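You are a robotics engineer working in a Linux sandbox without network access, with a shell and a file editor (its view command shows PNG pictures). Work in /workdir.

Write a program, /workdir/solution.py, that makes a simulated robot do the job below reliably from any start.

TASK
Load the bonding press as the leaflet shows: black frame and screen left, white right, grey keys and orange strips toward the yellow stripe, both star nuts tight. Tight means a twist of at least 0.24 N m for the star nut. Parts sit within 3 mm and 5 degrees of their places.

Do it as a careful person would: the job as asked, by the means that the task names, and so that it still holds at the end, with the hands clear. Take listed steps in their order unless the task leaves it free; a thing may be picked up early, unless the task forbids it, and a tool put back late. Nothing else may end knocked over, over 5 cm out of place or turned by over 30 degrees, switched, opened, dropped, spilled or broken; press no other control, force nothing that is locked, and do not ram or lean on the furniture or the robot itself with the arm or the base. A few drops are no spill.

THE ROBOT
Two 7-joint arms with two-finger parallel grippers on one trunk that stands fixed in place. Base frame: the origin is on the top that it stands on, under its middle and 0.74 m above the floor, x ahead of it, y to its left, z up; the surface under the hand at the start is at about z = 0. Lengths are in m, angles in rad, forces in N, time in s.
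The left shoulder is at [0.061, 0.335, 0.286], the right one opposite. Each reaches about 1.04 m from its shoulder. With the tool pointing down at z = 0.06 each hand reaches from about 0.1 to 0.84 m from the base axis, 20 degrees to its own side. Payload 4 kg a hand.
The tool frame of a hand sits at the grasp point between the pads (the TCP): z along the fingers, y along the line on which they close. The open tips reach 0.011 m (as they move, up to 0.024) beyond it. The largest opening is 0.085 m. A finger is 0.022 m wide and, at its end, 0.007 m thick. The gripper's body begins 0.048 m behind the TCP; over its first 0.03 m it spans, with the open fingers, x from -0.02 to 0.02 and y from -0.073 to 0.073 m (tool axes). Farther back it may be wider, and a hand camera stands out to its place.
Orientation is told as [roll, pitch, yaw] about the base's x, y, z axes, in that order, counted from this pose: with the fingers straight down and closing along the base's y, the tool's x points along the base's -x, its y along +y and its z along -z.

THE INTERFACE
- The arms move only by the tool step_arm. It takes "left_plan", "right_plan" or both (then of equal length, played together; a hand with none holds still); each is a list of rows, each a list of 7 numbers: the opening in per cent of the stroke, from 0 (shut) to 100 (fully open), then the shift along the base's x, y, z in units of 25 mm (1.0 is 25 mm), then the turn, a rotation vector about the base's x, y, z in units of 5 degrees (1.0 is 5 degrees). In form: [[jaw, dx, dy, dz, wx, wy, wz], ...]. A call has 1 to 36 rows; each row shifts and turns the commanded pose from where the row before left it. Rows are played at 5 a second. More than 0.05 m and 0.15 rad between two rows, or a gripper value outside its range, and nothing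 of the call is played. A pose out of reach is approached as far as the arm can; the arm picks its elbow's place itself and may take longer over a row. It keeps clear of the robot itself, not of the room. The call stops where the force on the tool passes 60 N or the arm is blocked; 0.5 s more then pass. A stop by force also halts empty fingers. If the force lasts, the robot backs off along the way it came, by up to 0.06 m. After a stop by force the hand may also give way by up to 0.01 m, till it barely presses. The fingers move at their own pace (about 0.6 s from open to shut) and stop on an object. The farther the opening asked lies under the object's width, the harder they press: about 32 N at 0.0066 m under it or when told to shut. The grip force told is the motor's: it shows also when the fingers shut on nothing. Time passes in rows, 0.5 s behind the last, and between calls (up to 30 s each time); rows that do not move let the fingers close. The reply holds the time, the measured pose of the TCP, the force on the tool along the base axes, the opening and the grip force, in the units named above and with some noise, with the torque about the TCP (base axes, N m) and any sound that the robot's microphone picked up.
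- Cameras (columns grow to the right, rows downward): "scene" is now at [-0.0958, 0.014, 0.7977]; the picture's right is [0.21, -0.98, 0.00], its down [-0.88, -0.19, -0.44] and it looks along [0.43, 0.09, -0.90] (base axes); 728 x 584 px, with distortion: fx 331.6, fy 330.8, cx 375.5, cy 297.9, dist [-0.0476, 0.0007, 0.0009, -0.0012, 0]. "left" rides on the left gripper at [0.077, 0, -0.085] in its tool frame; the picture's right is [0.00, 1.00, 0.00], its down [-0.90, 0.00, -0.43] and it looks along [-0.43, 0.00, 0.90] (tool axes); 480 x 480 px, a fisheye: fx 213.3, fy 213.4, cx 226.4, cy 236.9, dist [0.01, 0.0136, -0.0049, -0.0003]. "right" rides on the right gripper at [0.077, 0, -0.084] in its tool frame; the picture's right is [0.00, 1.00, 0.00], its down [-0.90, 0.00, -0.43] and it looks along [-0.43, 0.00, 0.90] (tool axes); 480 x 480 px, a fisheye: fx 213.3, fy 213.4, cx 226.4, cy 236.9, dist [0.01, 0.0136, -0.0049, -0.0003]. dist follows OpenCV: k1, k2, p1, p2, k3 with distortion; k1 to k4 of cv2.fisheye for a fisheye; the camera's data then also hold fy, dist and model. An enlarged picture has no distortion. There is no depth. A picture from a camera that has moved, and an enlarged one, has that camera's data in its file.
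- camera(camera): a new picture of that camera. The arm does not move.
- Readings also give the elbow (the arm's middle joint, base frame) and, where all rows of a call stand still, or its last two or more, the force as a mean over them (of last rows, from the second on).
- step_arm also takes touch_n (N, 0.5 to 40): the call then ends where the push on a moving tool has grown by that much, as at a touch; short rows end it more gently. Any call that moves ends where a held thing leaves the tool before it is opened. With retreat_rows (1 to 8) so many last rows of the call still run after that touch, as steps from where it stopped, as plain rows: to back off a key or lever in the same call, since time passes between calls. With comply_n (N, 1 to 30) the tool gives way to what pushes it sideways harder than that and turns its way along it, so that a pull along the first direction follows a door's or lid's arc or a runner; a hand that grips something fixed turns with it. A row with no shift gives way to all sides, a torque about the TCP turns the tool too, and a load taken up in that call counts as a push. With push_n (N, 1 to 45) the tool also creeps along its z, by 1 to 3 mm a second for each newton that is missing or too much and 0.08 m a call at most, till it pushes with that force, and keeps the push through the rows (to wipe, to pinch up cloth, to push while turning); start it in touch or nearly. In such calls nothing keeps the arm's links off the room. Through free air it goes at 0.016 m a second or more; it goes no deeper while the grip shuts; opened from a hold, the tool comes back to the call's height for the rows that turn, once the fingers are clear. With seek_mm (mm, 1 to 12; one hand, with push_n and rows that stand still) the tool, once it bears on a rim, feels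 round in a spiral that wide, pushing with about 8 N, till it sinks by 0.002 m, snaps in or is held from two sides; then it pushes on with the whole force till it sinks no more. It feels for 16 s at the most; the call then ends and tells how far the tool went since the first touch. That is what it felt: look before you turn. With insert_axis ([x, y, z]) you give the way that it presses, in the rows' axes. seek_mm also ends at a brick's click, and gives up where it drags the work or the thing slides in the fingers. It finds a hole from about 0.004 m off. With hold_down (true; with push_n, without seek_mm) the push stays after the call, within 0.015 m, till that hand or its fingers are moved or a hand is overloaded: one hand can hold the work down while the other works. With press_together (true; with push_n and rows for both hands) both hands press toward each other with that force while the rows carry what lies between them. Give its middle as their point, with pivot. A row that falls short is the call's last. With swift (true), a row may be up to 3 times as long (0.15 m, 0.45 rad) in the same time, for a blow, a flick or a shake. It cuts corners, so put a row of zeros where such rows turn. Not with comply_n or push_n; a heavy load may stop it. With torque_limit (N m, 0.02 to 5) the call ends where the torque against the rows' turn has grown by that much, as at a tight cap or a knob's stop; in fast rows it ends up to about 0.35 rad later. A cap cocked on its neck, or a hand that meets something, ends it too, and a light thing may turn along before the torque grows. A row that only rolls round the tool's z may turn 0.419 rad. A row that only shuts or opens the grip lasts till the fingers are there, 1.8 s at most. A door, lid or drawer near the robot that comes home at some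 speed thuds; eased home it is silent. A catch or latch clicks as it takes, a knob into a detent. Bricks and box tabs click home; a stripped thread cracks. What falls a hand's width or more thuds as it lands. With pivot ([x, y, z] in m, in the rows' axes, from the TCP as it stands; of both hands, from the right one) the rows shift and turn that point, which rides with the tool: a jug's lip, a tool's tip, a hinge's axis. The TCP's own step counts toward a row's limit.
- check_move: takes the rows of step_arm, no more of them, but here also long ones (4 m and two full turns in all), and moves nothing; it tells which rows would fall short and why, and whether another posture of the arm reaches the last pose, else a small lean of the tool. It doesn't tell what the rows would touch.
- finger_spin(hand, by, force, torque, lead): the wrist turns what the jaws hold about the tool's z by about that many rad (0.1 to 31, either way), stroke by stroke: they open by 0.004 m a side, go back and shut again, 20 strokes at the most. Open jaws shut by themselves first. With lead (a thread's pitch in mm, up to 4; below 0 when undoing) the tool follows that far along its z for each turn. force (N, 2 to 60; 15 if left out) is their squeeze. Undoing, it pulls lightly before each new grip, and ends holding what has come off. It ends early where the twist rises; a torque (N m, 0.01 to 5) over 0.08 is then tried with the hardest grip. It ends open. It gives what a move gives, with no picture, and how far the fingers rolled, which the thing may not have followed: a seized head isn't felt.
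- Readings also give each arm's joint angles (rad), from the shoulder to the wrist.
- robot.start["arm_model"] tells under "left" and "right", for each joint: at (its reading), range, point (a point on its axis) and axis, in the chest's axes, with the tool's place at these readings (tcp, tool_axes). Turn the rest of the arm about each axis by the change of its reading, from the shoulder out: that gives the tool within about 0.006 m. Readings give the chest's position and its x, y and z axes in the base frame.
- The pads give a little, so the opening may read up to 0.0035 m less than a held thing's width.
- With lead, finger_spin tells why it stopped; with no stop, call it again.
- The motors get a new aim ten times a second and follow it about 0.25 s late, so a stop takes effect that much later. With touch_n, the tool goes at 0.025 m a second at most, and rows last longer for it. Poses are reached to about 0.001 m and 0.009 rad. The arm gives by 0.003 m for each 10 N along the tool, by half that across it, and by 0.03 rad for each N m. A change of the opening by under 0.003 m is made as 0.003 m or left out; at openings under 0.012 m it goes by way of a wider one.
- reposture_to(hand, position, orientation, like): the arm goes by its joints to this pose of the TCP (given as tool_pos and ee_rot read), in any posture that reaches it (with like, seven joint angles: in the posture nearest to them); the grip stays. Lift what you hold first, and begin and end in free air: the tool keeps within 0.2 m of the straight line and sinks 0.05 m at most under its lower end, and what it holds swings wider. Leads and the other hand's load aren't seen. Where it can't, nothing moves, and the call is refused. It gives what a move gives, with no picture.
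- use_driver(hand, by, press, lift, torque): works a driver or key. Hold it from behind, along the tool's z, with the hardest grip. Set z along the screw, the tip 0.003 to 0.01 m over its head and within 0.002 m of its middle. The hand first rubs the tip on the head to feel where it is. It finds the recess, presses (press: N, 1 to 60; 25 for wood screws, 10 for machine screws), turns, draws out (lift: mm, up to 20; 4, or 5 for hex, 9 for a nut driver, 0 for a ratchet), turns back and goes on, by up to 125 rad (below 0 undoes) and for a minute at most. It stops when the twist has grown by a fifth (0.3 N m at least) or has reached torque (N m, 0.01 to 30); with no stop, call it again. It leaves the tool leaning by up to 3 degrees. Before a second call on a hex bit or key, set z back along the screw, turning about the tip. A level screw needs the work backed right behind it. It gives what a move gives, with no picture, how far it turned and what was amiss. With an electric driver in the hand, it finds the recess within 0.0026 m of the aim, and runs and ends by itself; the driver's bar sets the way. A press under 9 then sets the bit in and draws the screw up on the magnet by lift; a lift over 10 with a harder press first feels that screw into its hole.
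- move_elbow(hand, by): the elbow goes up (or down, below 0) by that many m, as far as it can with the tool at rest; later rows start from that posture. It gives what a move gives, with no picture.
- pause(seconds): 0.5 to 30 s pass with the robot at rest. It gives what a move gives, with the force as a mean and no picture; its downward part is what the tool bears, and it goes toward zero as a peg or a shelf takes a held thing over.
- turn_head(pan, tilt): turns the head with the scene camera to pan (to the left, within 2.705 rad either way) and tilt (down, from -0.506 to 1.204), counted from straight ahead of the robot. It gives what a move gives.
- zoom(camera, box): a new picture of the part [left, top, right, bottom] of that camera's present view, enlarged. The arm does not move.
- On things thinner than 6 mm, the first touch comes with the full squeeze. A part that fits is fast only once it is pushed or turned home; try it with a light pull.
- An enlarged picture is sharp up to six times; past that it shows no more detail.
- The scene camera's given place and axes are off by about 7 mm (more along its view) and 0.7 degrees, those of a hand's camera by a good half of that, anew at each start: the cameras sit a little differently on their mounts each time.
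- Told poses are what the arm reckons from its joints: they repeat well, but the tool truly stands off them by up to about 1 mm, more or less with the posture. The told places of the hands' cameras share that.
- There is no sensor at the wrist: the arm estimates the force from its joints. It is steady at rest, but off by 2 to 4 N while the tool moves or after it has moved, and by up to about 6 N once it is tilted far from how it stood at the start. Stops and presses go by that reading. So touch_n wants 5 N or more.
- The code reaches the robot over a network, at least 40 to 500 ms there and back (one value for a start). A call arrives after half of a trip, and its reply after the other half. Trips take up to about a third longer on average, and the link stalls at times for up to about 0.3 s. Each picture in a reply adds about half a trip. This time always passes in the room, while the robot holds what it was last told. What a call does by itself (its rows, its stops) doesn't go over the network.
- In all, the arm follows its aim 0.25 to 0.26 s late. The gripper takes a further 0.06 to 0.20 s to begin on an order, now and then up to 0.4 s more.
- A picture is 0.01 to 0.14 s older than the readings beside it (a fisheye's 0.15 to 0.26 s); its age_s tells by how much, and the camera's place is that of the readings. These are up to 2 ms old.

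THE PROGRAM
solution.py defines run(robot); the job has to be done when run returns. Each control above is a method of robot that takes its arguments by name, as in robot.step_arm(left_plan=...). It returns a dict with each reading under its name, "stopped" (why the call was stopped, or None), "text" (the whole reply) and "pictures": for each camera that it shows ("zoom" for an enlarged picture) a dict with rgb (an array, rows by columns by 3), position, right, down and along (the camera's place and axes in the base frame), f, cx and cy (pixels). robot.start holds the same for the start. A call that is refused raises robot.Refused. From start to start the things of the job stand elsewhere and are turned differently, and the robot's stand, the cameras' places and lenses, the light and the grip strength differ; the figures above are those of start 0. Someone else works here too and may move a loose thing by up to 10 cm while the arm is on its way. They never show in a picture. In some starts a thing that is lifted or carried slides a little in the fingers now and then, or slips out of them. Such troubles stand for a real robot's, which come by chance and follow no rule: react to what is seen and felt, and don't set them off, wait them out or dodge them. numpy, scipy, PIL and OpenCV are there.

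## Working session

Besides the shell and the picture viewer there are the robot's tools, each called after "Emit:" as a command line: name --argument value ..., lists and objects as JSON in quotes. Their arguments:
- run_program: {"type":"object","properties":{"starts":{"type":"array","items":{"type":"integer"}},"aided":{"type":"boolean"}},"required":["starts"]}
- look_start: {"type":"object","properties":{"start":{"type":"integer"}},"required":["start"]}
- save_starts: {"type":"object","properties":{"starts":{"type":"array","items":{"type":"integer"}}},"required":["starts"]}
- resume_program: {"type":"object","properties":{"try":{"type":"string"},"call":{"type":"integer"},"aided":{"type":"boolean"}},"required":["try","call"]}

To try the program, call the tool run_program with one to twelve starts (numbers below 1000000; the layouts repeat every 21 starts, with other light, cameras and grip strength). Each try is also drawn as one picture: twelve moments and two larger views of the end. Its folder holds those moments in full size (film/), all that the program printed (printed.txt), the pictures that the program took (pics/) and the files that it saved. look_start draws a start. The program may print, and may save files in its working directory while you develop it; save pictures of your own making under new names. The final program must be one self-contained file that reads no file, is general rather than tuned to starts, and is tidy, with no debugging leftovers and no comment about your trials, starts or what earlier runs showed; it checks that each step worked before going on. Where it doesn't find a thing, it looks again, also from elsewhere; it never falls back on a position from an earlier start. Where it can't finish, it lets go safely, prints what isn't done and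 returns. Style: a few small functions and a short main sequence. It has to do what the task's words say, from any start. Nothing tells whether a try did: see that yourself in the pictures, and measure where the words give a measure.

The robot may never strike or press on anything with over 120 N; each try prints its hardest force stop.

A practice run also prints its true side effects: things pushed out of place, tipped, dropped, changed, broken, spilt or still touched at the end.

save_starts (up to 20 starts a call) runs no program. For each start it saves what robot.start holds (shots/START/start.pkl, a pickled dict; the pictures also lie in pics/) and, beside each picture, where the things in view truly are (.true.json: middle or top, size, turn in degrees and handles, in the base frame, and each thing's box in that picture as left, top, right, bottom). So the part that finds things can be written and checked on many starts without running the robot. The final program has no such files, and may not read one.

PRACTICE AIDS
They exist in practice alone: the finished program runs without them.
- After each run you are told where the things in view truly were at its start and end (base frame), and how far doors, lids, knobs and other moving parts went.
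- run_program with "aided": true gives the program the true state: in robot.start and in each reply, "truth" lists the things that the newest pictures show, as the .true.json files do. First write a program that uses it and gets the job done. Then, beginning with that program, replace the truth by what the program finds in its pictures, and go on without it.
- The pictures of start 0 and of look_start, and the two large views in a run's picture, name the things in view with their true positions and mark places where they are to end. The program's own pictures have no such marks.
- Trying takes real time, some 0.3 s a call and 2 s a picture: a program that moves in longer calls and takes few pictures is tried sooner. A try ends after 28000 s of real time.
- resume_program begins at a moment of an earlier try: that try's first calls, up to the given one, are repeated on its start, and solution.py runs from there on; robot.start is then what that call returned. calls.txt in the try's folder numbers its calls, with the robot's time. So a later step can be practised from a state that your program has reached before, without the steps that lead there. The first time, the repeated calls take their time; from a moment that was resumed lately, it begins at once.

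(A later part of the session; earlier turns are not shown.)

```bash
cd /workdir && sed -n 331,900p src/e_job.py
```

```text
def grasp(arm, kind, goal):
    """Tells whether the part was got between the fingers."""
    if not lower(arm, goal):
        return False
    arm.jaws(kind.width - kind.pinch)
    if arm.holds(kind):
        return True
    arm.jaws(kind.width + 10)
    return False


def drag(bench, part, plan):
    """Slides a part over the bench under the shut fingers. Tells whether the hand went all the way."""
    arm, goal = plan.arm, bench.press @ plan.place
    arm.jaws(0)
    done = lower(arm, part.T @ plan.grip) and arm.line(raised(arm.T, -4), 1)
    if done:
        arm.line(raised(goal @ plan.grip, arm.aim[2, 3] - (goal @ plan.grip)[2, 3]), 2)
        part.T = level(arm.T @ inv(plan.grip), 0)
    arm.line(raised(arm.aim, 30), 5)
    return done


def in_hand(arm, kind, held):
    """Measures how the part lies in the fingers. Gives its pose in the tool's frame, and the pictures."""
    T = arm.T @ held
    outline = surround(kind, T, 20)
    if kind is BAR:
        outline = apply(T @ pose(np.sign(held[0, 0]) * 110), corners((-40, 40, -30, 30, 0, 12)))
    views = [arm.view(zoom=outline), arm.view()]
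    shifts = [(x, 0, z, 0, pitch) for x, z, pitch in itertools.product((0, 6, -6), (0, -4), (0, 6, -6, 14, -14))][1:]
    leeway = (8, .7, 1.5, 4 if kind is NUT else .7, 4, .7)
    T, match = first_good(lambda T: fit(views if kind is BAR else views[:1], kind, T, leeway), T, shifts)
    return inv(arm.T) @ T if match > .45 else held, views


def sight(bench, arm, views):
    """The press as this arm sees it from where it is now."""
    for view in views:
        view.solids = bench.solids() + hand_solid(arm.T, arm.width)
    model = PRESS_WITH_MOULDS if len(bench.seated(MOULD)) == 2 else PRESS
    T, match = fit(views, model, bench.press, (1.5, 1.5, .5, .4, .05, .05), 2.5)
    return T if match > .25 else bench.press


def spiral(arm, centre, radius):
    """Feels round the centre, inward from the radius."""
    turns = [pose(radius * t * np.cos(20 * t), radius * t * np.sin(20 * t)) for t in np.linspace(1, .15, 32)]
    arm.play([centre, *(shift @ centre for shift in turns), centre])


def bear_down(arm, goal):
    """Lowers the tool until it bears, and feels round under a light push if that comes too soon.
    Tells whether it got down to the goal."""
    arm.line(raised(goal, -2), 1, touch_n=9)
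    if arm.T[2, 3] - goal[2, 3] > 1.5:
        spiral(arm, raised(goal, arm.T[2, 3] - goal[2, 3] - 3), 2.5)
        arm.line(raised(goal, -2), 1, touch_n=9)
    return arm.T[2, 3] - goal[2, 3] < 2.5


def set_in(bench, arm, part, place):
    """Carries the held part over a place in the press's frame and lowers it until it bears.
    Tells whether it went down as far as it should."""
    kind, held = part.kind, inv(arm.T) @ part.T
    early = kind.early if place[2, 3] > PLATE else max(0, -kind.tips)
    down = arm.travel(raised(bench.press @ place @ inv(held), kind.entry + 22), 100 + arm.T[2, 3] - part.T[2, 3])
    for nudge in ((0, 0), (0, 0), (1, 0), (-1, 0), (0, 1), (0, -1)) if down else ():
        for clear in (5, 2):
            if not arm.holds(kind):
                return False
            held, views = in_hand(arm, kind, held)
            part.T = arm.T @ held
            goal = sight(bench, arm, views) @ place @ pose(*nudge) @ inv(held)
            arm.line(raised(goal, kind.entry + clear), 5)
        down = arm.holds(kind) and bear_down(arm, raised(goal, early))
        if down:
            break
        arm.line(raised(goal, kind.entry + 8), 5)
    part.T = arm.T @ held
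    return down and arm.holds(kind)


def back_off(arm, kind):
    arm.line(raised(arm.aim, 25), 5)
    arm.opening = min(kind.width + 24, STROKE)
    arm.line(raised(arm.aim, 35))


def carry(bench, part, plan):
    """Sets a held part down as planned, or else back where it was. Tells whether it went as planned."""
    arm, origin = plan.arm, inv(bench.press) @ part.T
    done = set_in(bench, arm, part, plan.place)
    if not done and arm.holds(part.kind) and not set_in(bench, arm, part, origin) and arm.holds(part.kind):
        arm.line(raised(arm.aim, -part.T[2, 3]), 2, touch_n=9)
    return done


# ---------------------------------------------------------------- the steps

PITCH, TWIST = 1.25, .45                # of the studs' thread in mm; in N m, to which the nuts are tightened
SIDES = {1: "left", -1: "right", 0: "across"}
FRAMES, SCREENS = (BLACK_FRAME, WHITE_FRAME), (BLACK_SCREEN, WHITE_SCREEN)
STEPS = [(MOULD, 1), (MOULD, -1), (BLACK_FRAME, 1), (WHITE_FRAME, -1), (BLACK_SCREEN, 1), (WHITE_SCREEN, -1),
         (PAD, 1), (PAD, -1), (BLOCK, 1), (BLOCK, -1), (BAR, 0), (NUT, 1), (NUT, -1)]


def seat_of(bench, kind, side):
    """A part's place in the press's frame. A screen follows its frame."""
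    if kind in SCREENS:
        return next(level(frame.offset, kind.seat) for frame in bench.seated(*FRAMES) if frame.side == side)
    return pose(0, side * (POST if kind is NUT else NEST), kind.seat, 90 * (kind is BAR))


def resists(arm, nut):
    """Turns the nut on with the hardest grip. Tells whether the fingers slid over it instead."""
    def look():
        view = arm.view(zoom=surround(NUT, nut.T, 15))
        fits = [fit([view], NUT, nut.T @ pose(yaw=yaw), (3, 3, 3, 10, .2, .2)) for yaw in range(0, 60, 12)]
        nut.T, match = max(fits, key=lambda f: f[1])
        return unpose(nut.T)[3] if match > .4 else np.nan

    arm.opening = NUT.width + 14
    arm.line(arm.aim @ pose(yaw=-arm.sign * np.degrees(arm.joints[6]) * .9))
    before = look()
    for _ in range(3):
        arm.jaws(0)
        gripped = arm.holds(NUT)
        turned = arm.play([arm.aim @ pose(yaw=yaw) for yaw in range(2, 31, 2)])
        arm.jaws(NUT.width + 14)
        before, moved = look(), before
        if gripped and turned and abs(wrap(before - moved, 60)) < 5:
            return True
    return False


def tighten(arm, nut):
    """Runs the nut down its stud. Tells whether it is tight."""
    nut.T = level(nut.T, NUT.seat)
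    for call in range(6):
        arm.take(arm.robot.finger_spin(hand=arm.name, by=31, force=15, torque=TWIST, lead=PITCH))
        if (arm.reply["stopped"] or call > 2) and resists(arm, nut):
            return True
    return False


def inspect(bench, arm, part, place):
    """Looks at a part under the hand. Gives "seated", "astray" or "gone"."""
    view = look_at(bench, arm, part)
    if not view:
        return "gone"
    turn = unpose(inv(bench.press @ place) @ part.T)[3]
    alike = part.T @ pose(yaw=wrap(turn, part.kind.turn) - turn)
    part.offset = inv(sight(bench, arm, [view, arm.view()])) @ alike
    off = unpose(inv(place) @ part.offset)
    true = part.kind is NUT or abs(off[3]) < 3 and norm(off[4:]) < 2
    return "seated" if true and norm(off[:2]) < 2 and abs(off[2]) < 2.5 else "astray"


def near(bench, part, place):
    """Whether the part lies about where it belongs, however it is turned."""
    seat = bench.press @ place
    return apart(part.T, seat) < 4 and abs(part.T[2, 3] - seat[2, 3]) < 4 + part.kind.early and lean(part.T) < 4


def finish(bench, part, plan, place):
    """Inspects a part. A screen is rubbed into its frame with the shut fingertips."""
    arm, kind = plan.arm, part.kind
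    outcome = inspect(bench, arm, part, place)
    if kind in SCREENS and outcome != "gone" and near(bench, part, place):
        touch = raised(part.T @ plan.grip @ pose(z=tip_reach(kind.width) - tip_reach(0)), 4 - kind.tips)
        arm.jaws(0)
        arm.line(raised(touch, 6))
        arm.line(raised(touch, -2.5), 1, touch_n=12)
        spiral(arm, arm.aim, 4)
        back_off(arm, kind)
        outcome = inspect(bench, arm, part, place)
    return outcome


def move(bench, part, plan, place):
    """One leg of a part's way. Gives "seated" once it is in its place, or what came of it instead."""
    arm, kind = plan.arm, part.kind
    outcome = approach(bench, part, plan)
    if outcome != "there":
        return outcome
    if plan.drag:
        return "moved" if drag(bench, part, plan) else "missed"
    there = near(bench, part, place)
    if there and kind is not NUT and finish(bench, part, plan, place) == "seated":
        return "seated"
    if not grasp(arm, kind, part.T @ plan.grip):
        return "missed"
    on_stud = there and kind is NUT or carry(bench, part, plan) and kind is NUT and apart(plan.place, place) < 1
    held = arm.holds(kind)
    tight = on_stud and tighten(arm, part)
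    arm.jaws(kind.width + 8)
    back_off(arm, kind)
    outcome = finish(bench, part, plan, place) if held else "gone"
    return "missed" if outcome == "seated" and kind is NUT and not tight else outcome


def install(bench, kind, side):
    """Brings one part to its place on the left (1) or right (-1) side of the press."""
    place = seat_of(bench, kind, side)
    part = max(bench.loose(kind) or [search(bench, kind)], key=lambda part: side * part.T[1, 3])
    failed = []
    for _ in range(12):
        plan = route(bench, part, place, failed)
        outcome = move(bench, part, plan, place)
        if outcome == "seated":
            part.side, part.T = side, bench.press @ place
            return
        if outcome == "gone":
            bench.parts.remove(part)
            part = search(bench, kind, plan.arm)
        elif outcome == "missed":
            failed.append(plan)
    raise GiveUp(f"the {kind.name} can't be brought to its place")


def prepare(bench):
    for arm in bench.arms:
        arm.line(pose(min(arm.T[0, 3], 400), arm.T[1, 3], 340) @ DOWN)
        arm.reposture(pose(320, arm.sign * 420, 300, 180) @ DOWN)
    seen = find_press(bench)
    bench.press = level(seen, 0)
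    calibrate(bench)
    bench.head = bench.press @ inv(seen)
    survey(bench, [kind for kind, _ in STEPS])
    bench.rests = [(level(part.T, 0), REST) for part in bench.parts if part.kind.store]
    bench.vacant = ([level(part.T, 0) for part in bench.parts if part.kind in (MOULD, BLOCK)]
                    + [bench.press @ pose(135, y, 0, 90) for y in (-90, 0, 90)])


def withdraw(bench):
    """Sets down whatever is still held and takes both hands away."""
    for arm in bench.arms:
        if arm.squeeze > 4 and arm.width > 10:
            arm.line(raised(arm.aim, 20 - arm.aim[2, 3]), 2, touch_n=9)
            arm.jaws(arm.width + 10)
    for arm in bench.arms:
        bench.park(arm)


def run(robot):
    bench, todo = Bench(robot), list(STEPS)
    try:
        prepare(bench)
        while todo:
            install(bench, *todo[0])
            todo.pop(0)
        print("The press is loaded and both nuts are tight.")
    except (GiveUp, robot.Refused) as reason:
        print(f"Stopped: {reason}. Not done:", ", ".join(f"{kind.name} ({SIDES[side]})" for kind, side in todo))
    withdraw(bench)
```

Emit:
run_program --starts '[1,2,4]' --aided true

```text
start 1: the program ran to its end; ended at 1296 s after 801 calls; force stops 0; side effects: none; picture: runs/018_start1/film.png
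truly, at the start (base frame, m): alignment mould middle [0.201, 0.632, 0.014], turned -123.0 degrees; black phone frame middle [0.19, 0.382, 0.017], turned -85.0 degrees; black front screen middle [0.327, 0.489, 0.016], turned 95.0 degrees; silicone pad middle [0.176, -0.038, 0.017], turned -86.0 degrees; pressure block middle [0.355, -0.056, 0.01], turned -102.0 degrees; alignment mould middle [0.222, -0.328, 0.014], turned -114.0 degrees; white phone frame middle [0.182, 0.475, 0.017], turned 95.0 degrees; white front screen middle [0.336, 0.395, 0.016], turned -85.0 degrees; silicone pad middle [0.183, -0.131, 0.017], turned -86.0 degrees; pressure block middle [0.373, -0.182, 0.01], turned -100.0 degrees; bridge bar middle [0.363, 0.168, 0.006], turned -92.0 degrees; star nut middle [0.453, 0.5, 0.01], turned -30.0 degrees; star nut middle [0.48, -0.158, 0.01], turned -73.0 degrees; sealed ampelvo carton middle [0.611, 0.46, 0.051], turned -92.0 degrees; sealed ampelvo carton middle [0.619, 0.59, 0.051], turned -88.0 degrees; sealed ampelvo carton middle [0.615, 0.715, 0.051], turned -90.0 degrees
truly, at the end (base frame, m): alignment mould middle [0.258, 0.202, 0.03], turned 90.0 degrees; black phone frame middle [0.258, 0.202, 0.027], turned -90.0 degrees; black front screen middle [0.259, 0.202, 0.031], turned -90.0 degrees; silicone pad middle [0.257, 0.203, 0.035], turned -90.0 degrees; pressure block middle [0.259, 0.203, 0.048], turned -90.0 degrees; alignment mould middle [0.258, 0.098, 0.03], turned -90.0 degrees; white phone frame middle [0.258, 0.098, 0.027], turned -90.0 degrees; white front screen middle [0.259, 0.098, 0.031], turned -90.0 degrees; silicone pad middle [0.259, 0.098, 0.035], turned -90.0 degrees; pressure block middle [0.259, 0.099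, 0.048], turned -90.0 degrees; bridge bar middle [0.258, 0.151, 0.064], turned -90.0 degrees; star nut middle [0.453, 0.5, 0.01], turned -30.0 degrees; star nut middle [0.48, -0.158, 0.01], turned -73.0 degrees; ribbed screen rest middle [0.256, 0.435, 0.007], turned -85.0 degrees; sealed cragfil carton middle [0.617, -0.285, 0.052], turned -93.0 degrees; sealed ampelvo carton middle [0.619, 0.59, 0.051], turned -88.0 degrees
77] grasp -> True
 [783] in_hand -> [[-13.14  -0.15  25.14   0.04   0.08 179.79], [view, view]] q=0.77/4 #204
 [783] sight -> [258.63 149.5    0.67   0.15  -0.     0.  ] q=0.83/1 #204
 [788] in_hand -> [[-13.03   0.    26.61  -0.03   0.6  179.91], [view, view]] q=0.81/1 #206
 [788] sight -> [258.65 148.82   0.83   0.31  -0.     0.02] q=0.75/1 #206
      touch [1270.3, 790] 9 stopped in row 24  of 34 z 0.0978 [-0.9, -0.1, -1.2] bear_down
 [792] bear_down -> True short 1.0
 [792] set_in -> True
      jaws 32: width 31.5 squeeze 0.0 z 86.4 F [0.3, -0.2, -1.0] tq before -0.01
 [797] look_at <bar [258.77 152.6   59.71  90.42   0.01   0.  ]> -> view q=0.57/54 #208 truth [258 151  64] -90.0 t0
 [799] sight -> [258.4  149.48   0.5    0.13  -0.01  -0.  ] q=0.87/1 #208
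 [799] inspect -> astray truth [258 151  64] -90.0 t0 lies [ 3.13 -0.38  1.21  0.3   0.01  0.01]
Stopped: the bar can't be brought to its place. Not done: bar (across), nut (left), nut (right)
END [1296.1, 801] real 634 s cpu 78

start 2: the program ran to its end; ended at 1296 s after 612 calls; force stops 0; side effects: none; picture: runs/018_start2/film.png
truly, at the start (base frame, m): alignment mould middle [0.229, 0.351, 0.014], turned -108.0 degrees; black phone frame middle [0.197, 0.068, 0.017], turned -78.0 degrees; black front screen middle [0.321, 0.19, 0.016], turned 102.0 degrees; silicone pad middle [0.192, -0.35, 0.017], turned -81.0 degrees; pressure block middle [0.392, -0.355, 0.01], turned -92.0 degrees; alignment mould middle [0.105, -0.602, 0.014], turned -124.0 degrees; white phone frame middle [0.178, 0.16, 0.017], turned 102.0 degrees; white front screen middle [0.34, 0.098, 0.016], turned -78.0 degrees; silicone pad middle [0.207, -0.443, 0.017], turned -81.0 degrees; pressure block middle [0.372, -0.69, 0.01], turned -8.0 degrees; bridge bar middle [0.414, -0.15, 0.006], turned -84.0 degrees; star nut middle [0.448, 0.264, 0.01], turned 83.0 degrees; star nut middle [0.259, -0.557, 0.01], turned 41.0 degrees; press leaflet middle [0.589, -0.156, 0.133], turned -87.0 degrees; sealed cragfil carton middle [0.621, -0.455, 0.052], turned -89.0 degrees; sealed cragfil carton middle [0.617, -0.585, 0.052], turned -93.0 degrees
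truly, at the end (base frame, m): alignment mould middle [0.258, -0.098, 0.03], turned -90.0 degrees; black phone frame middle [0.258, -0.098, 0.027], turned -90.0 degrees; black front screen middle [0.258, -0.099, 0.031], turned -90.0 degrees; silicone pad middle [0.259, -0.098, 0.035], turned -90.0 degrees; pressure block middle [0.259, -0.099, 0.048], turned -90.0 degrees; alignment mould middle [0.258, -0.202, 0.03], turned -90.0 degrees; white phone frame middle [0.258, -0.202, 0.027], turned -90.0 degrees; white front screen middle [0.258, -0.202, 0.031], turned -90.0 degrees; silicone pad middle [0.259, -0.201, 0.035], turned -90.0 degrees; pressure block middle [0.258, -0.202, 0.048], turned 90.0 degrees; bridge bar middle [0.258, -0.151, 0.064], turned -90.0 degrees; star nut middle [0.258, -0.028, 0.08], turned -7.0 degrees; star nut middle [0.258, -0.272, 0.08], turned 52.0 degrees; ribbed screen rest middle [0.256, 0.128, 0.007], turned -78.0 degrees; sealed cragfil carton middle [0.617, -0.585, 0.052], turned -93.0 degrees; sealed ampelvo carton middle [0.619, 0.29, 0.051], turned -88.0 degrees
 0.333] [0.28, -0.04, 0.05] the twist at the wrist rose to the torque asked for
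      jaws 0: width 35.2 squeeze 41.2 z 102.8 F [-0.8, -1.7, 0.5] tq before 0.11
      jaws 48: width 48.5 squeeze 0.0 z 102.6 F [-1.0, -1.3, 0.1] tq before 0.65
      jaws 0: width 34.4 squeeze 40.7 z 102.7 F [-0.2, -2.6, 0.2] tq before 0.0
      jaws 48: width 48.1 squeeze 0.0 z 102.7 F [-0.6, -1.5, -0.2] tq before 0.3
 [603] resists -> True q=0.76/15 #157 truth [ 258 -272   80] 52.0 t0 [36.5, 36.5, 36.6, 27.2, 27.3, 27.2, 27.2, 22.2, 22.2, 22.2]
      jaws 42: width 42.0 squeeze 0.2 z 102.6 F [-0.5, -1.4, -0.3] tq before 0.09
 [608] look_at <nut [ 258.45 -271.34   69.72 -157.79   -0.01    0.  ]> -> view q=0.76/2 #158 truth [ 258 -272   80] 52.0 t0
 [610] sight -> [ 257.92 -149.58    0.17   -0.16    0.01   -0.01] q=0.80/1 #158
 [610] inspect -> seated truth [ 258 -272   80] 52.0 t0 lies [ 0.86  0.63 -0.46 22.37  0.01 -0.  ]
The press is loaded and both nuts are tight.
END [1296.2, 612] real 567 s cpu 33

start 4: the program ran to its end; ended at 1455 s after 652 calls; force stops 0; side effects: none; picture: runs/018_start4/film.png
truly, at the start (base frame, m): alignment mould middle [0.426, 0.444, 0.014], turned 82.0 degrees; black phone frame middle [0.253, 0.155, 0.017], turned -87.0 degrees; black front screen middle [0.394, 0.257, 0.016], turned 93.0 degrees; silicone pad middle [0.229, -0.283, 0.017], turned -83.0 degrees; pressure block middle [0.399, -0.261, 0.01], turned -86.0 degrees; alignment mould middle [0.277, -0.532, 0.014], turned 71.0 degrees; white phone frame middle [0.248, 0.249, 0.017], turned 93.0 degrees; white front screen middle [0.399, 0.163, 0.016], turned -87.0 degrees; silicone pad middle [0.241, -0.376, 0.017], turned -83.0 degrees; pressure block middle [0.405, -0.371, 0.01], turned -126.0 degrees; bridge bar middle [0.411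, -0.063, 0.006], turned -80.0 degrees; star nut middle [0.3, 0.352, 0.01], turned 163.0 degrees; star nut middle [0.464, -0.518, 0.01], turned 175.0 degrees; press leaflet middle [0.598, -0.028, 0.133], turned -85.0 degrees; ribbed screen rest middle [0.321, 0.206, 0.007], turned -87.0 degrees; ribbed mat rest middle [0.235, -0.33, 0.007], turned -83.0 degrees
truly, at the end (base frame, m): alignment mould middle [0.258, 0.002, 0.03], turned -90.0 degrees; black phone frame middle [0.259, 0.002, 0.027], turned -90.0 degrees; black front screen middle [0.259, 0.002, 0.031], turned -90.0 degrees; silicone pad middle [0.259, 0.002, 0.035], turned -90.0 degrees; pressure block middle [0.259, 0.002, 0.047], turned -90.0 degrees; alignment mould middle [0.258, -0.102, 0.03], turned 90.0 degrees; white phone frame middle [0.259, -0.102, 0.027], turned -90.0 degrees; white front screen middle [0.259, -0.102, 0.031], turned -90.0 degrees; silicone pad middle [0.258, -0.101, 0.035], turned -90.0 degrees; pressure block middle [0.259, -0.103, 0.048], turned -90.0 degrees; bridge bar middle [0.257, -0.051, 0.064], turned -90.0 degrees; star nut middle [0.258, 0.072, 0.08], turned -14.0 degrees; star nut middle [0.258, -0.172, 0.08], turned 166.0 degrees; ribbed mat rest middle [0.235, -0.33, 0.007], turned -83.0 degrees; ribbed screen rest middle [0.321, 0.206, 0.007], turned -87.0 degrees; sealed cragfil carton middle [0.617, -0.485, 0.052], turned -93.0 degrees
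 0.991, 0.482] [-0.12, 0.1, 0.0] the twist at the wrist rose to the torque asked for
      jaws 0: width 34.8 squeeze 44.0 z 103.3 F [-0.8, 0.3, 2.3] tq before 0.06
      jaws 48: width 48.1 squeeze 0.0 z 103.0 F [-0.4, 0.4, 0.2] tq before 0.34
      jaws 0: width 33.9 squeeze 44.2 z 103.1 F [0.3, -0.3, 0.2] tq before -0.07
      jaws 48: width 48.4 squeeze 0.0 z 102.9 F [-0.8, 0.0, -0.3] tq before 0.32
 [643] resists -> True q=0.82/15 #166 truth [ 258 -172   80] 166.0 t0 [26.2, 26.2, 26.2, 20.8, 20.8, 20.8, 20.8, 16.2, 16.2, 16.2]
      jaws 42: width 42.3 squeeze 0.0 z 102.9 F [-0.8, 0.0, -0.2] tq before 0.09
 [648] look_at <nut [ 258.25 -171.66   70.11 -163.81   -0.02    0.  ]> -> view q=0.83/2 #167 truth [ 258 -172   80] 166.0 t0
 [650] sight -> [256.99 -49.44   0.28   0.08   0.01   0.01] q=0.80/1 #167
 [650] inspect -> seated truth [ 258 -172   80] 166.0 t0 lies [ 1.08  0.2  -0.15 16.11  0.02 -0.01]
The press is loaded and both nuts are tight.
END [1454.7, 652] real 619 s cpu 35
```

```bash
cd /workdir && python3 sum.py 018 | cut -c1-330
```

```text
### runs/018_start1 ["Stopped: the bar can't be brought to its place. Not done: bar (across), nut (left), nut (right)", 'END [1296.1, 801] real 634 s cpu 78']
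   calibrated [-3.   6.4 -4.8 -0.5  0.3  0.1] [ 0.5  1.1 -9.3  0.6 -0.2 -0.1] [258.17 149.72   0.08] [0.88, 0.9, 0.95, 0.86, 0.92, 0.
  mould 1 @85            |L5/t-10 s-0.0 OK [258 202 30] 90.0 t0 (-0.0 0.1 -0.4)
  mould -1 @118          |R11/t-25 ih0.54#44 s-0.4 OK [258 98 30] -90.0 t0 (0.0 -0.1 -0.2)
  black frame 1 @151     |L24/t-30 s0.9 OK [259 202 27] -90.0 t0 (0.2 -0.0 0.7)
  white frame -1 @184    |L35/t-10 s0.5 OK [258 98 27] -90.0 t0 (0.4 -0.1 -0.2)
  black screen 1 @216    |L13/t5 s-0.7 found@250 |R3/t-0 la0.57#74 astray OK [259 201 31] -90.0 t0 (0.6 -0.6 1.5)
  white screen -1 @271   |L3/t-0 s-0.8 OK [259 98 32] -89.0 t1 (0.4 0.1 0.7) OK [258 98 31] -90.0 t0 (-0.2 -0.2 0.6)
  pad 1 @314             |R2/t-0 s-0.6 OK [257 203 35] -90.0 t0 (-1.1 0.8 -0.1)
  pad -1 @348            |L9/t-0 s-0.8 OK [258 98 35] -90.0 t0 (0.4 0.2 -0.3)
  block 1 @382           |R2/t-0 s-0.2 OK [259 203 48] -90.0 t0 (-0.3 0.6 -0.6)
  block -1 @416          |R1/t-0 s0.2 OK [259 99 48] -90.0 t0 (0.0 0.5 -0.5)
  bar 0 @448             |L0/t-0/drag NODRAG |L0/t-0/drag |R0/t-0 s-1.1 la0.56#132 astray |R0/t-0 la0.57#134 la0.59#135 s1.6 la0.56#140 astray |R0/t-0 la0.61#142 la0.57#143 s-0.8 la0.57#148 astray |R0/t-0 la0.55#150 la0.61#151 s-0.8 la0.59#156 astray |R0/t-0 la0.61#158 la0.61#159 s-0.7 astray |R0/t-0 la0.59#167 s1.8 la0.59#172 a
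### runs/018_start2 ['The press is loaded and both nuts are tight.', 'END [1296.2, 612] real 567 s cpu 33']
   calibrated [-1.7  4.6 -3.7 -0.  -0.1  0.1] [3.  1.8 2.3 0.1 0.2 0.1] [ 257.49 -150.49   -0.03] [0.91, 0.87, 0.92, 0.9, 0.94, 0.94]
  mould 1 @89            |L11/t-25 s-0.5 OK [258 -98 30] -90.0 t0 (0.1 -0.3 -0.1)
  mould -1 @121          |R5/t-10 s-0.1 OK [ 258 -202 30] -90.0 t0 (0.3 -0.0 0.1)
  black frame 1 @154     |L0/t-0 s0.9 OK [259 -99 27] -90.0 t0 (0.1 -0.3 0.1)
  white frame -1 @187    |L29/t-15 s-0.1 OK [ 258 -202 27] -90.0 t0 (0.5 -0.3 -0.0)
  black screen 1 @220    |L4/t-0 s-0.5 OK [258 -98 31] -90.0 t0 (0.4 0.0 -0.1) OK [258 -98 31] -90.0 t0 (0.2 0.4 0.4)
  white screen -1 @264   |L3/t-0 s-0.1 OK [ 257 -202 31] -90.0 t0 (-1.1 -0.3 0.3) OK [ 258 -202 31] -90.0 t0 (-0.0 0.2 -0.1)
  pad 1 @306             |L23/t-0 s-0.4 OK [259 -98 35] -90.0 t0 (0.5 -0.0 -0.6)
  pad -1 @339            |R20/t-25 s-1.0 OK [ 259 -202 35] -90.0 t0 (0.4 0.4 -0.5)
  block 1 @374           |R2/t-0 s0.2 OK [259 -99 48] -90.0 t0 (0.6 -0.9 -0.2)
  block -1 @406          |R4/t-10 s0.9 OK [ 258 -202 48] 90.0 t0 (-1.0 -0.5 -0.6)
  bar 0 @438             |L1/t-0 s-0.4 la0.59#124 astray |L0/t-0 OK [ 258 -151 64] -90.0 t0 (0.5 0.4 -0.9)
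  nut 1 @480             |L0/t-0 s-0.6 spin spin spin res+ OK [258 -28 80] -7.0 t0 (0.7 -0.0 -0.9)
  nut -1 @527            |R0/t-0 s-0.1 astray |L3/t-0 s-0.1 spin spin spin res+ OK [ 258 -272 80] 52.0 t0 (0.9 0.6 -0.5)
### runs/018_start4 ['The press is loaded and both nuts are tight.', 'END [1454.7, 652] real 619 s cpu 35']
   calibrated [-0.9  4.6 -4.2 -0.   0.1 -0.2] [-1.4  2.1 -5.9  0.1  0.1 -0.2] [257.37 -49.88   0.05] [0.93, 0.89, 0.96, 0.88, 0.9, 0.
  mould 1 @89            |L4/t5 s0.7 OK [258 2 30] -90.0 t0 (-0.1 0.2 0.3)
  mould -1 @121          |R1/t-0 s-0.4 OK [ 258 -102 30] 90.0 t0 (0.1 -0.3 -0.4)
  black frame 1 @154     |L6/t-5 s0.4 OK [259 2 27] -89.0 t0 (-0.3 0.6 -0.2)
  white frame -1 @188    |L17/t-15 s0.2 OK [ 257 -102 27] -90.0 t0 (0.2 -0.2 -0.3)
  black screen 1 @222    |L4/t-0 s-1.2 OK [259 2 31] -90.0 t0 (1.2 0.0 0.3) OK [259 2 31] -90.0 t0 (0.9 -0.5 -0.1)
  white screen -1 @266   |L3/t-0 s-0.4 OK [ 257 -102 32] -89.0 t1 (-1.0 -0.1 0.4) OK [ 259 -102 31] -90.0 t0 (0.3 0.2 0.2)
  pad 1 @309             |L6/t-0 s-0.6 OK [258 2 35] -90.0 t0 (0.1 0.0 -0.3)
  pad -1 @341            |R16/t-20 s-0.2 OK [ 258 -101 35] -90.0 t0 (-0.7 0.4 -0.7)
  block 1 @374           |R2/t-0 s0.3 OK [259 2 47] -90.0 t0 (0.1 0.4 -0.5)
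  block -1 @406          |R0/t-0 s0.1 OK [ 259 -103 48] -90.0 t0 (0.1 -0.9 -0.5)
  bar 0 @438             |L0/t-0 s-0.7 astray |L0/t-0 la0.56#126 OK [257 -51 64] -90.0 t0 (0.5 0.4 1.0)
  nut 1 @482             |L5/t-10 s0.5 astray |L0/t-0 s-0.5 spin spin spin res+ OK [258 72 80] -14.0 t0 (0.8 -0.6 -0.1)
  nut -1 @566            |R4/t10 s-0.1 astray |L3/t-0 ih0.61#162 s-0.0 spin spin spin res+ OK [ 258 -172 80] 166.0 t0 (1.1 0.2 -0.1)
```

```bash
cd /workdir && cat show.sh lg.py; grep -n "bar\b" runs/018_start1/printed.txt | cut -c1-220 | head -70
```

```text
#!/bin/bash
# show.sh run [pattern]
for d in $(ls -d runs/$1 2>/dev/null || ls -d runs/$1*); do echo "### $d"; grep -v '^$' $d/printed.txt | grep -E "${2:-.}" | cut -c1-${3:-230}; done
import pickle, sys, cv2, numpy as np
from core import *
import core
np.set_printoptions(precision=2, suppress=True, linewidth=200)
KINDS={k.name:k for k in vars(core).values() if isinstance(k,Kind)}
def load(run):
    import glob
    d=sorted(glob.glob(f'runs/{run}*'))[0]
    return pickle.load(open(d+'/log.pkl','rb'))
def getview(L,i):
    p=L['pics'][i]
    return View({**p['lens'],'rgb':cv2.imdecode(p['lens']['rgb'],1)},p['T'],p['solids'])
def overlay(v,items,s=2,gain=1.0):
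    im=cv2.resize(np.clip(v.lens['rgb']*gain,0,255).astype(np.uint8),None,fx=s,fy=s,interpolation=cv2.INTER_CUBIC)
    for kind,T in items:
        e=find_edges(v,kind,T,.6)
        if e is None: continue
        pts,ac,off,sc,st=e
        uv=v.project(apply(T,pts))
        for (u,w),o,c,t in zip(uv,off,sc,st):
            ok=abs(o)<max(.8,.3*c) and t>kind.contrast*.7
            cv2.circle(im,(int(round((u+.5)*s-.5)),int(round((w+.5)*s-.5))),1,(0,255,0) if ok else (255,0,255),-1)
    return im
def best(L,i):
    out={}
    for f in L['fits']:
        if i in f['v'] and (f['kind'] not in out or f['q']>out[f['kind']]['q']): out[f['kind']]=f
    return out
def tile(ims,cols,name):
    h=max(i.shape[0] for i in ims); w=max(i.shape[1] for i in ims)
    rows=(len(ims)+cols-1)//cols
    M=np.zeros((rows*h,cols*w,3),np.uint8)
    for k,im in enumerate(ims): M[k//cols*h:k//cols*h+im.shape[0],k%cols*w:k%cols*w+im.shape[1]]=im
    cv2.imwrite('view/'+name+'.png',M[...,::-1])
if __name__=='__main__':
    run,name,cols,s,ov=sys.argv[1:6]; L=load(run); ims=[]
    for i in map(int,sys.argv[6:]):
        v=getview(L,i); b=best(L,i)
        im=overlay(v,[(KINDS[k],f['T']) for k,f in b.items()] if int(ov) else [],float(s))
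        cv2.putText(im,f"#{i} "+" ".join(f"{k} {f['q']:.2f}" for k,f in b.items())[:50],(5,16),0,.5,(255,255,0),1)
        ims.append(im)
    tile(ims,int(cols),name)
12: [85] detect None bar -> [[363.02 167.69   0.81  87.73   0.     0.01]] q=0.94/6 #33
200:== bar 0 at call [703.2, 448]
201: [448] route <bar [363.02 167.69   0.81  87.73   0.     0.01]> -> <left cost 0 grip [ 0.   0.  35.5  0.  -0.   0. ] to [122.52   0.13   0.81  87.65] DRAG>
202: [454] look_at <bar [362.73 167.43  -0.28  87.82  -0.    -0.  ]> -> view q=0.83/2 #122 truth [363 168   6] -92.0 t0
203: [457] look_at <bar [362.37 167.15  -0.99  87.86  -0.02  -0.  ]> -> view q=0.77/2 #123 truth [363 168   6] -92.0 t0
207: [463] route <bar [362.37 167.15  -0.99  87.86  -0.02  -0.  ]> -> <left cost 0 grip [ 0.   0.  35.5  0.  -0.   0. ] to [121.87  -0.41  -0.99  87.79] DRAG>
208: [468] look_at <bar [363.03 167.85   0.95  87.73  -0.02  -0.  ]> -> view q=0.78/2 #124 truth [363 168   6] -92.0 t0
209: [471] look_at <bar [362.76 167.08  -0.54  87.78  -0.01  -0.  ]> -> view q=0.80/2 #125 truth [363 168   6] -92.0 t0
213: [478] route <bar [379.   150.48   0.    87.78   0.     0.  ]> -> <right cost 0 grip [  0.     0.    27.03 180.    -0.     0.  ] to [ 0. -0. 58. 90.]>
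214: [484] look_at <bar [379.3  149.42  -0.13  87.68   0.01  -0.  ]> -> view q=0.70/2 #126 truth [380 150   6] -92.0 t0
215: [487] look_at <bar [379.56 149.22  -0.6   87.83   0.01   0.  ]> -> view q=0.78/2 #127 truth [380 150   6] -92.0 t0
227: [511] look_at <bar [258.15 154.72  57.42  90.32  -0.01  -0.  ]> -> view q=0.56/54 #132 truth [258 151  64] -90.0 t0
230: [513] route <bar [258.15 154.72  57.42  90.32  -0.01  -0.  ]> -> <right cost 0 grip [  0.     0.    27.03 180.    -0.     0.  ] to [ 0. -0. 58. 90.]>
231: [516] look_at <bar [258.49 160.66  58.28  90.48   0.02  -0.  ]> -> view q=0.57/54 #134 truth [258 151  64] -90.0 t0
232: [519] look_at <bar [258.36 160.23  58.52  90.49   0.     0.  ]> -> view q=0.59/54 #135 truth [258 151  64] -90.0 t0
244: [542] look_at <bar [258.33 160.47  60.07  90.12  -0.     0.  ]> -> view q=0.56/54 #140 truth [257 151  64] -90.0 t0
247: [544] route <bar [258.33 160.47  60.07  90.12  -0.     0.  ]> -> <right cost 0 grip [  0.     0.    27.03 180.    -0.     0.  ] to [ 0. -0. 58. 90.]>
248: [547] look_at <bar [257.65 160.11  59.73  90.18   0.01   0.  ]> -> view q=0.61/54 #142 truth [257 151  64] -90.0 t0
249: [550] look_at <bar [257.75 161.22  59.35  90.17  -0.    -0.  ]> -> view q=0.57/54 #143 truth [257 151  64] -90.0 t0
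260: [571] look_at <bar [258.5  152.72  57.55  90.33  -0.02   0.  ]> -> view q=0.57/54 #148 truth [258 151  64] -90.0 t0
263: [573] route <bar [258.5  152.72  57.55  90.33  -0.02   0.  ]> -> <right cost 0 grip [  0.     0.    27.03 180.    -0.     0.  ] to [ 0. -0. 58. 90.]>
264: [576] look_at <bar [258.59 153.63  57.23  90.42  -0.    -0.  ]> -> view q=0.55/54 #150 truth [258 151  64] -90.0 t0
265: [579] look_at <bar [258.23 155.1   57.98  90.52  -0.01   0.  ]> -> view q=0.61/54 #151 truth [258 151  64] -90.0 t0
276: [600] look_at <bar [258.52 153.94  57.02  89.96  -0.02  -0.  ]> -> view q=0.59/54 #156 truth [258 151  64] -90.0 t0
279: [602] route <bar [258.52 153.94  57.02  89.96  -0.02  -0.  ]> -> <right cost 0 grip [  0.     0.    27.03 180.    -0.     0.  ] to [ 0. -0. 58. 90.]>
280: [605] look_at <bar [258.56 153.48  57.5   89.92   0.    -0.  ]> -> view q=0.61/54 #158 truth [258 151  64] -90.0 t0
281: [608] look_at <bar [258.25 155.24  58.2   89.92  -0.    -0.  ]> -> view q=0.61/54 #159 truth [258 151  64] -90.0 t0
292: [629] look_at <bar [258.35 160.84  58.92  89.99   0.02   0.  ]> -> view q=0.64/54 #164 truth [258 151  64] -90.0 t0
295: [631] route <bar [258.35 160.84  58.92  89.99   0.02   0.  ]> -> <right cost 0 grip [  0.     0.    27.03 180.    -0.     0.  ] to [ 0. -0. 58. 90.]>
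296: [634] look_at <bar [258.48 160.32  58.84  89.93   0.01  -0.  ]> -> view q=0.62/54 #166 truth [258 151  64] -90.0 t0
297: [637] look_at <bar [258.32 162.    58.66  89.98   0.    -0.  ]> -> view q=0.59/54 #167 truth [258 151  64] -90.0 t0
309: [660] look_at <bar [258.81 160.15  59.42  89.91  -0.02  -0.  ]> -> view q=0.59/54 #172 truth [258 151  64] -90.0 t0
312: [662] route <bar [258.81 160.15  59.42  89.91  -0.02  -0.  ]> -> <right cost 0 grip [  0.     0.    27.03 180.    -0.     0.  ] to [ 0. -0. 58. 90.]>
313: [665] look_at <bar [258.34 160.21  58.98  90.02  -0.     0.  ]> -> view q=0.60/54 #174 truth [258 151  64] -90.0 t0
314: [668] look_at <bar [258.42 161.9   58.88  90.02  -0.    -0.  ]> -> view q=0.58/54 #175 truth [258 151  64] -90.0 t0
334: [706] look_at <bar [258.33 160.25  59.96  90.44   0.01   0.  ]> -> view q=0.67/20 #184 truth [258 151  64] -90.0 t0
337: [708] route <bar [258.33 160.25  59.96  90.44   0.01   0.  ]> -> <right cost 0 grip [  0.     0.    27.03 180.    -0.     0.  ] to [ 0. -0. 58. 90.]>
338: [711] look_at <bar [258.53 160.27  59.5   90.45   0.     0.  ]> -> view q=0.61/54 #186 truth [258 151  64] -90.0 t0
339: [714] look_at <bar [258.43 161.78  59.41  90.49  -0.    -0.  ]> -> view q=0.57/54 #187 truth [258 151  64] -90.0 t0
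350: [735] look_at <bar [258.55 152.17  59.2   90.46   0.01  -0.  ]> -> view q=0.57/54 #192 truth [258 151  64] -90.0 t0
353: [737] route <bar [258.55 152.17  59.2   90.46   0.01  -0.  ]> -> <right cost 0 grip [  0.     0.    27.03 180.    -0.     0.  ] to [ 0. -0. 58. 90.]>
354: [740] look_at <bar [258.14 160.8   59.54  90.28   0.01   0.  ]> -> view q=0.60/54 #194 truth [258 151  64] -90.0 t0
355: [743] look_at <bar [258.4  160.53  59.41  90.35   0.     0.  ]> -> view q=0.58/54 #195 truth [258 151  64] -90.0 t0
367: [766] look_at <bar [258.7  159.81  58.45  89.94   0.02   0.  ]> -> view q=0.61/54 #200 truth [258 151  64] -90.0 t0
370: [768] route <bar [258.7  159.81  58.45  89.94   0.02   0.  ]> -> <right cost 0 grip [  0.     0.    27.03 180.    -0.     0.  ] to [ 0. -0. 58. 90.]>
371: [771] look_at <bar [258.94 160.04  58.62  89.98  -0.     0.  ]> -> view q=0.61/54 #202 truth [258 151  64] -90.0 t0
372: [774] look_at <bar [258.98 161.33  58.8   90.05  -0.     0.  ]> -> view q=0.58/54 #203 truth [258 151  64] -90.0 t0
384: [797] look_at <bar [258.77 152.6   59.71  90.42   0.01   0.  ]> -> view q=0.57/54 #208 truth [258 151  64] -90.0 t0
387:Stopped: the bar can't be brought to its place. Not done: bar (across), nut (left), nut (right)
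```

```bash
cd /workdir && python3 lg.py 018_start1 a 2 1.6 1 132 134 128 129
```

```text
(no output)
```

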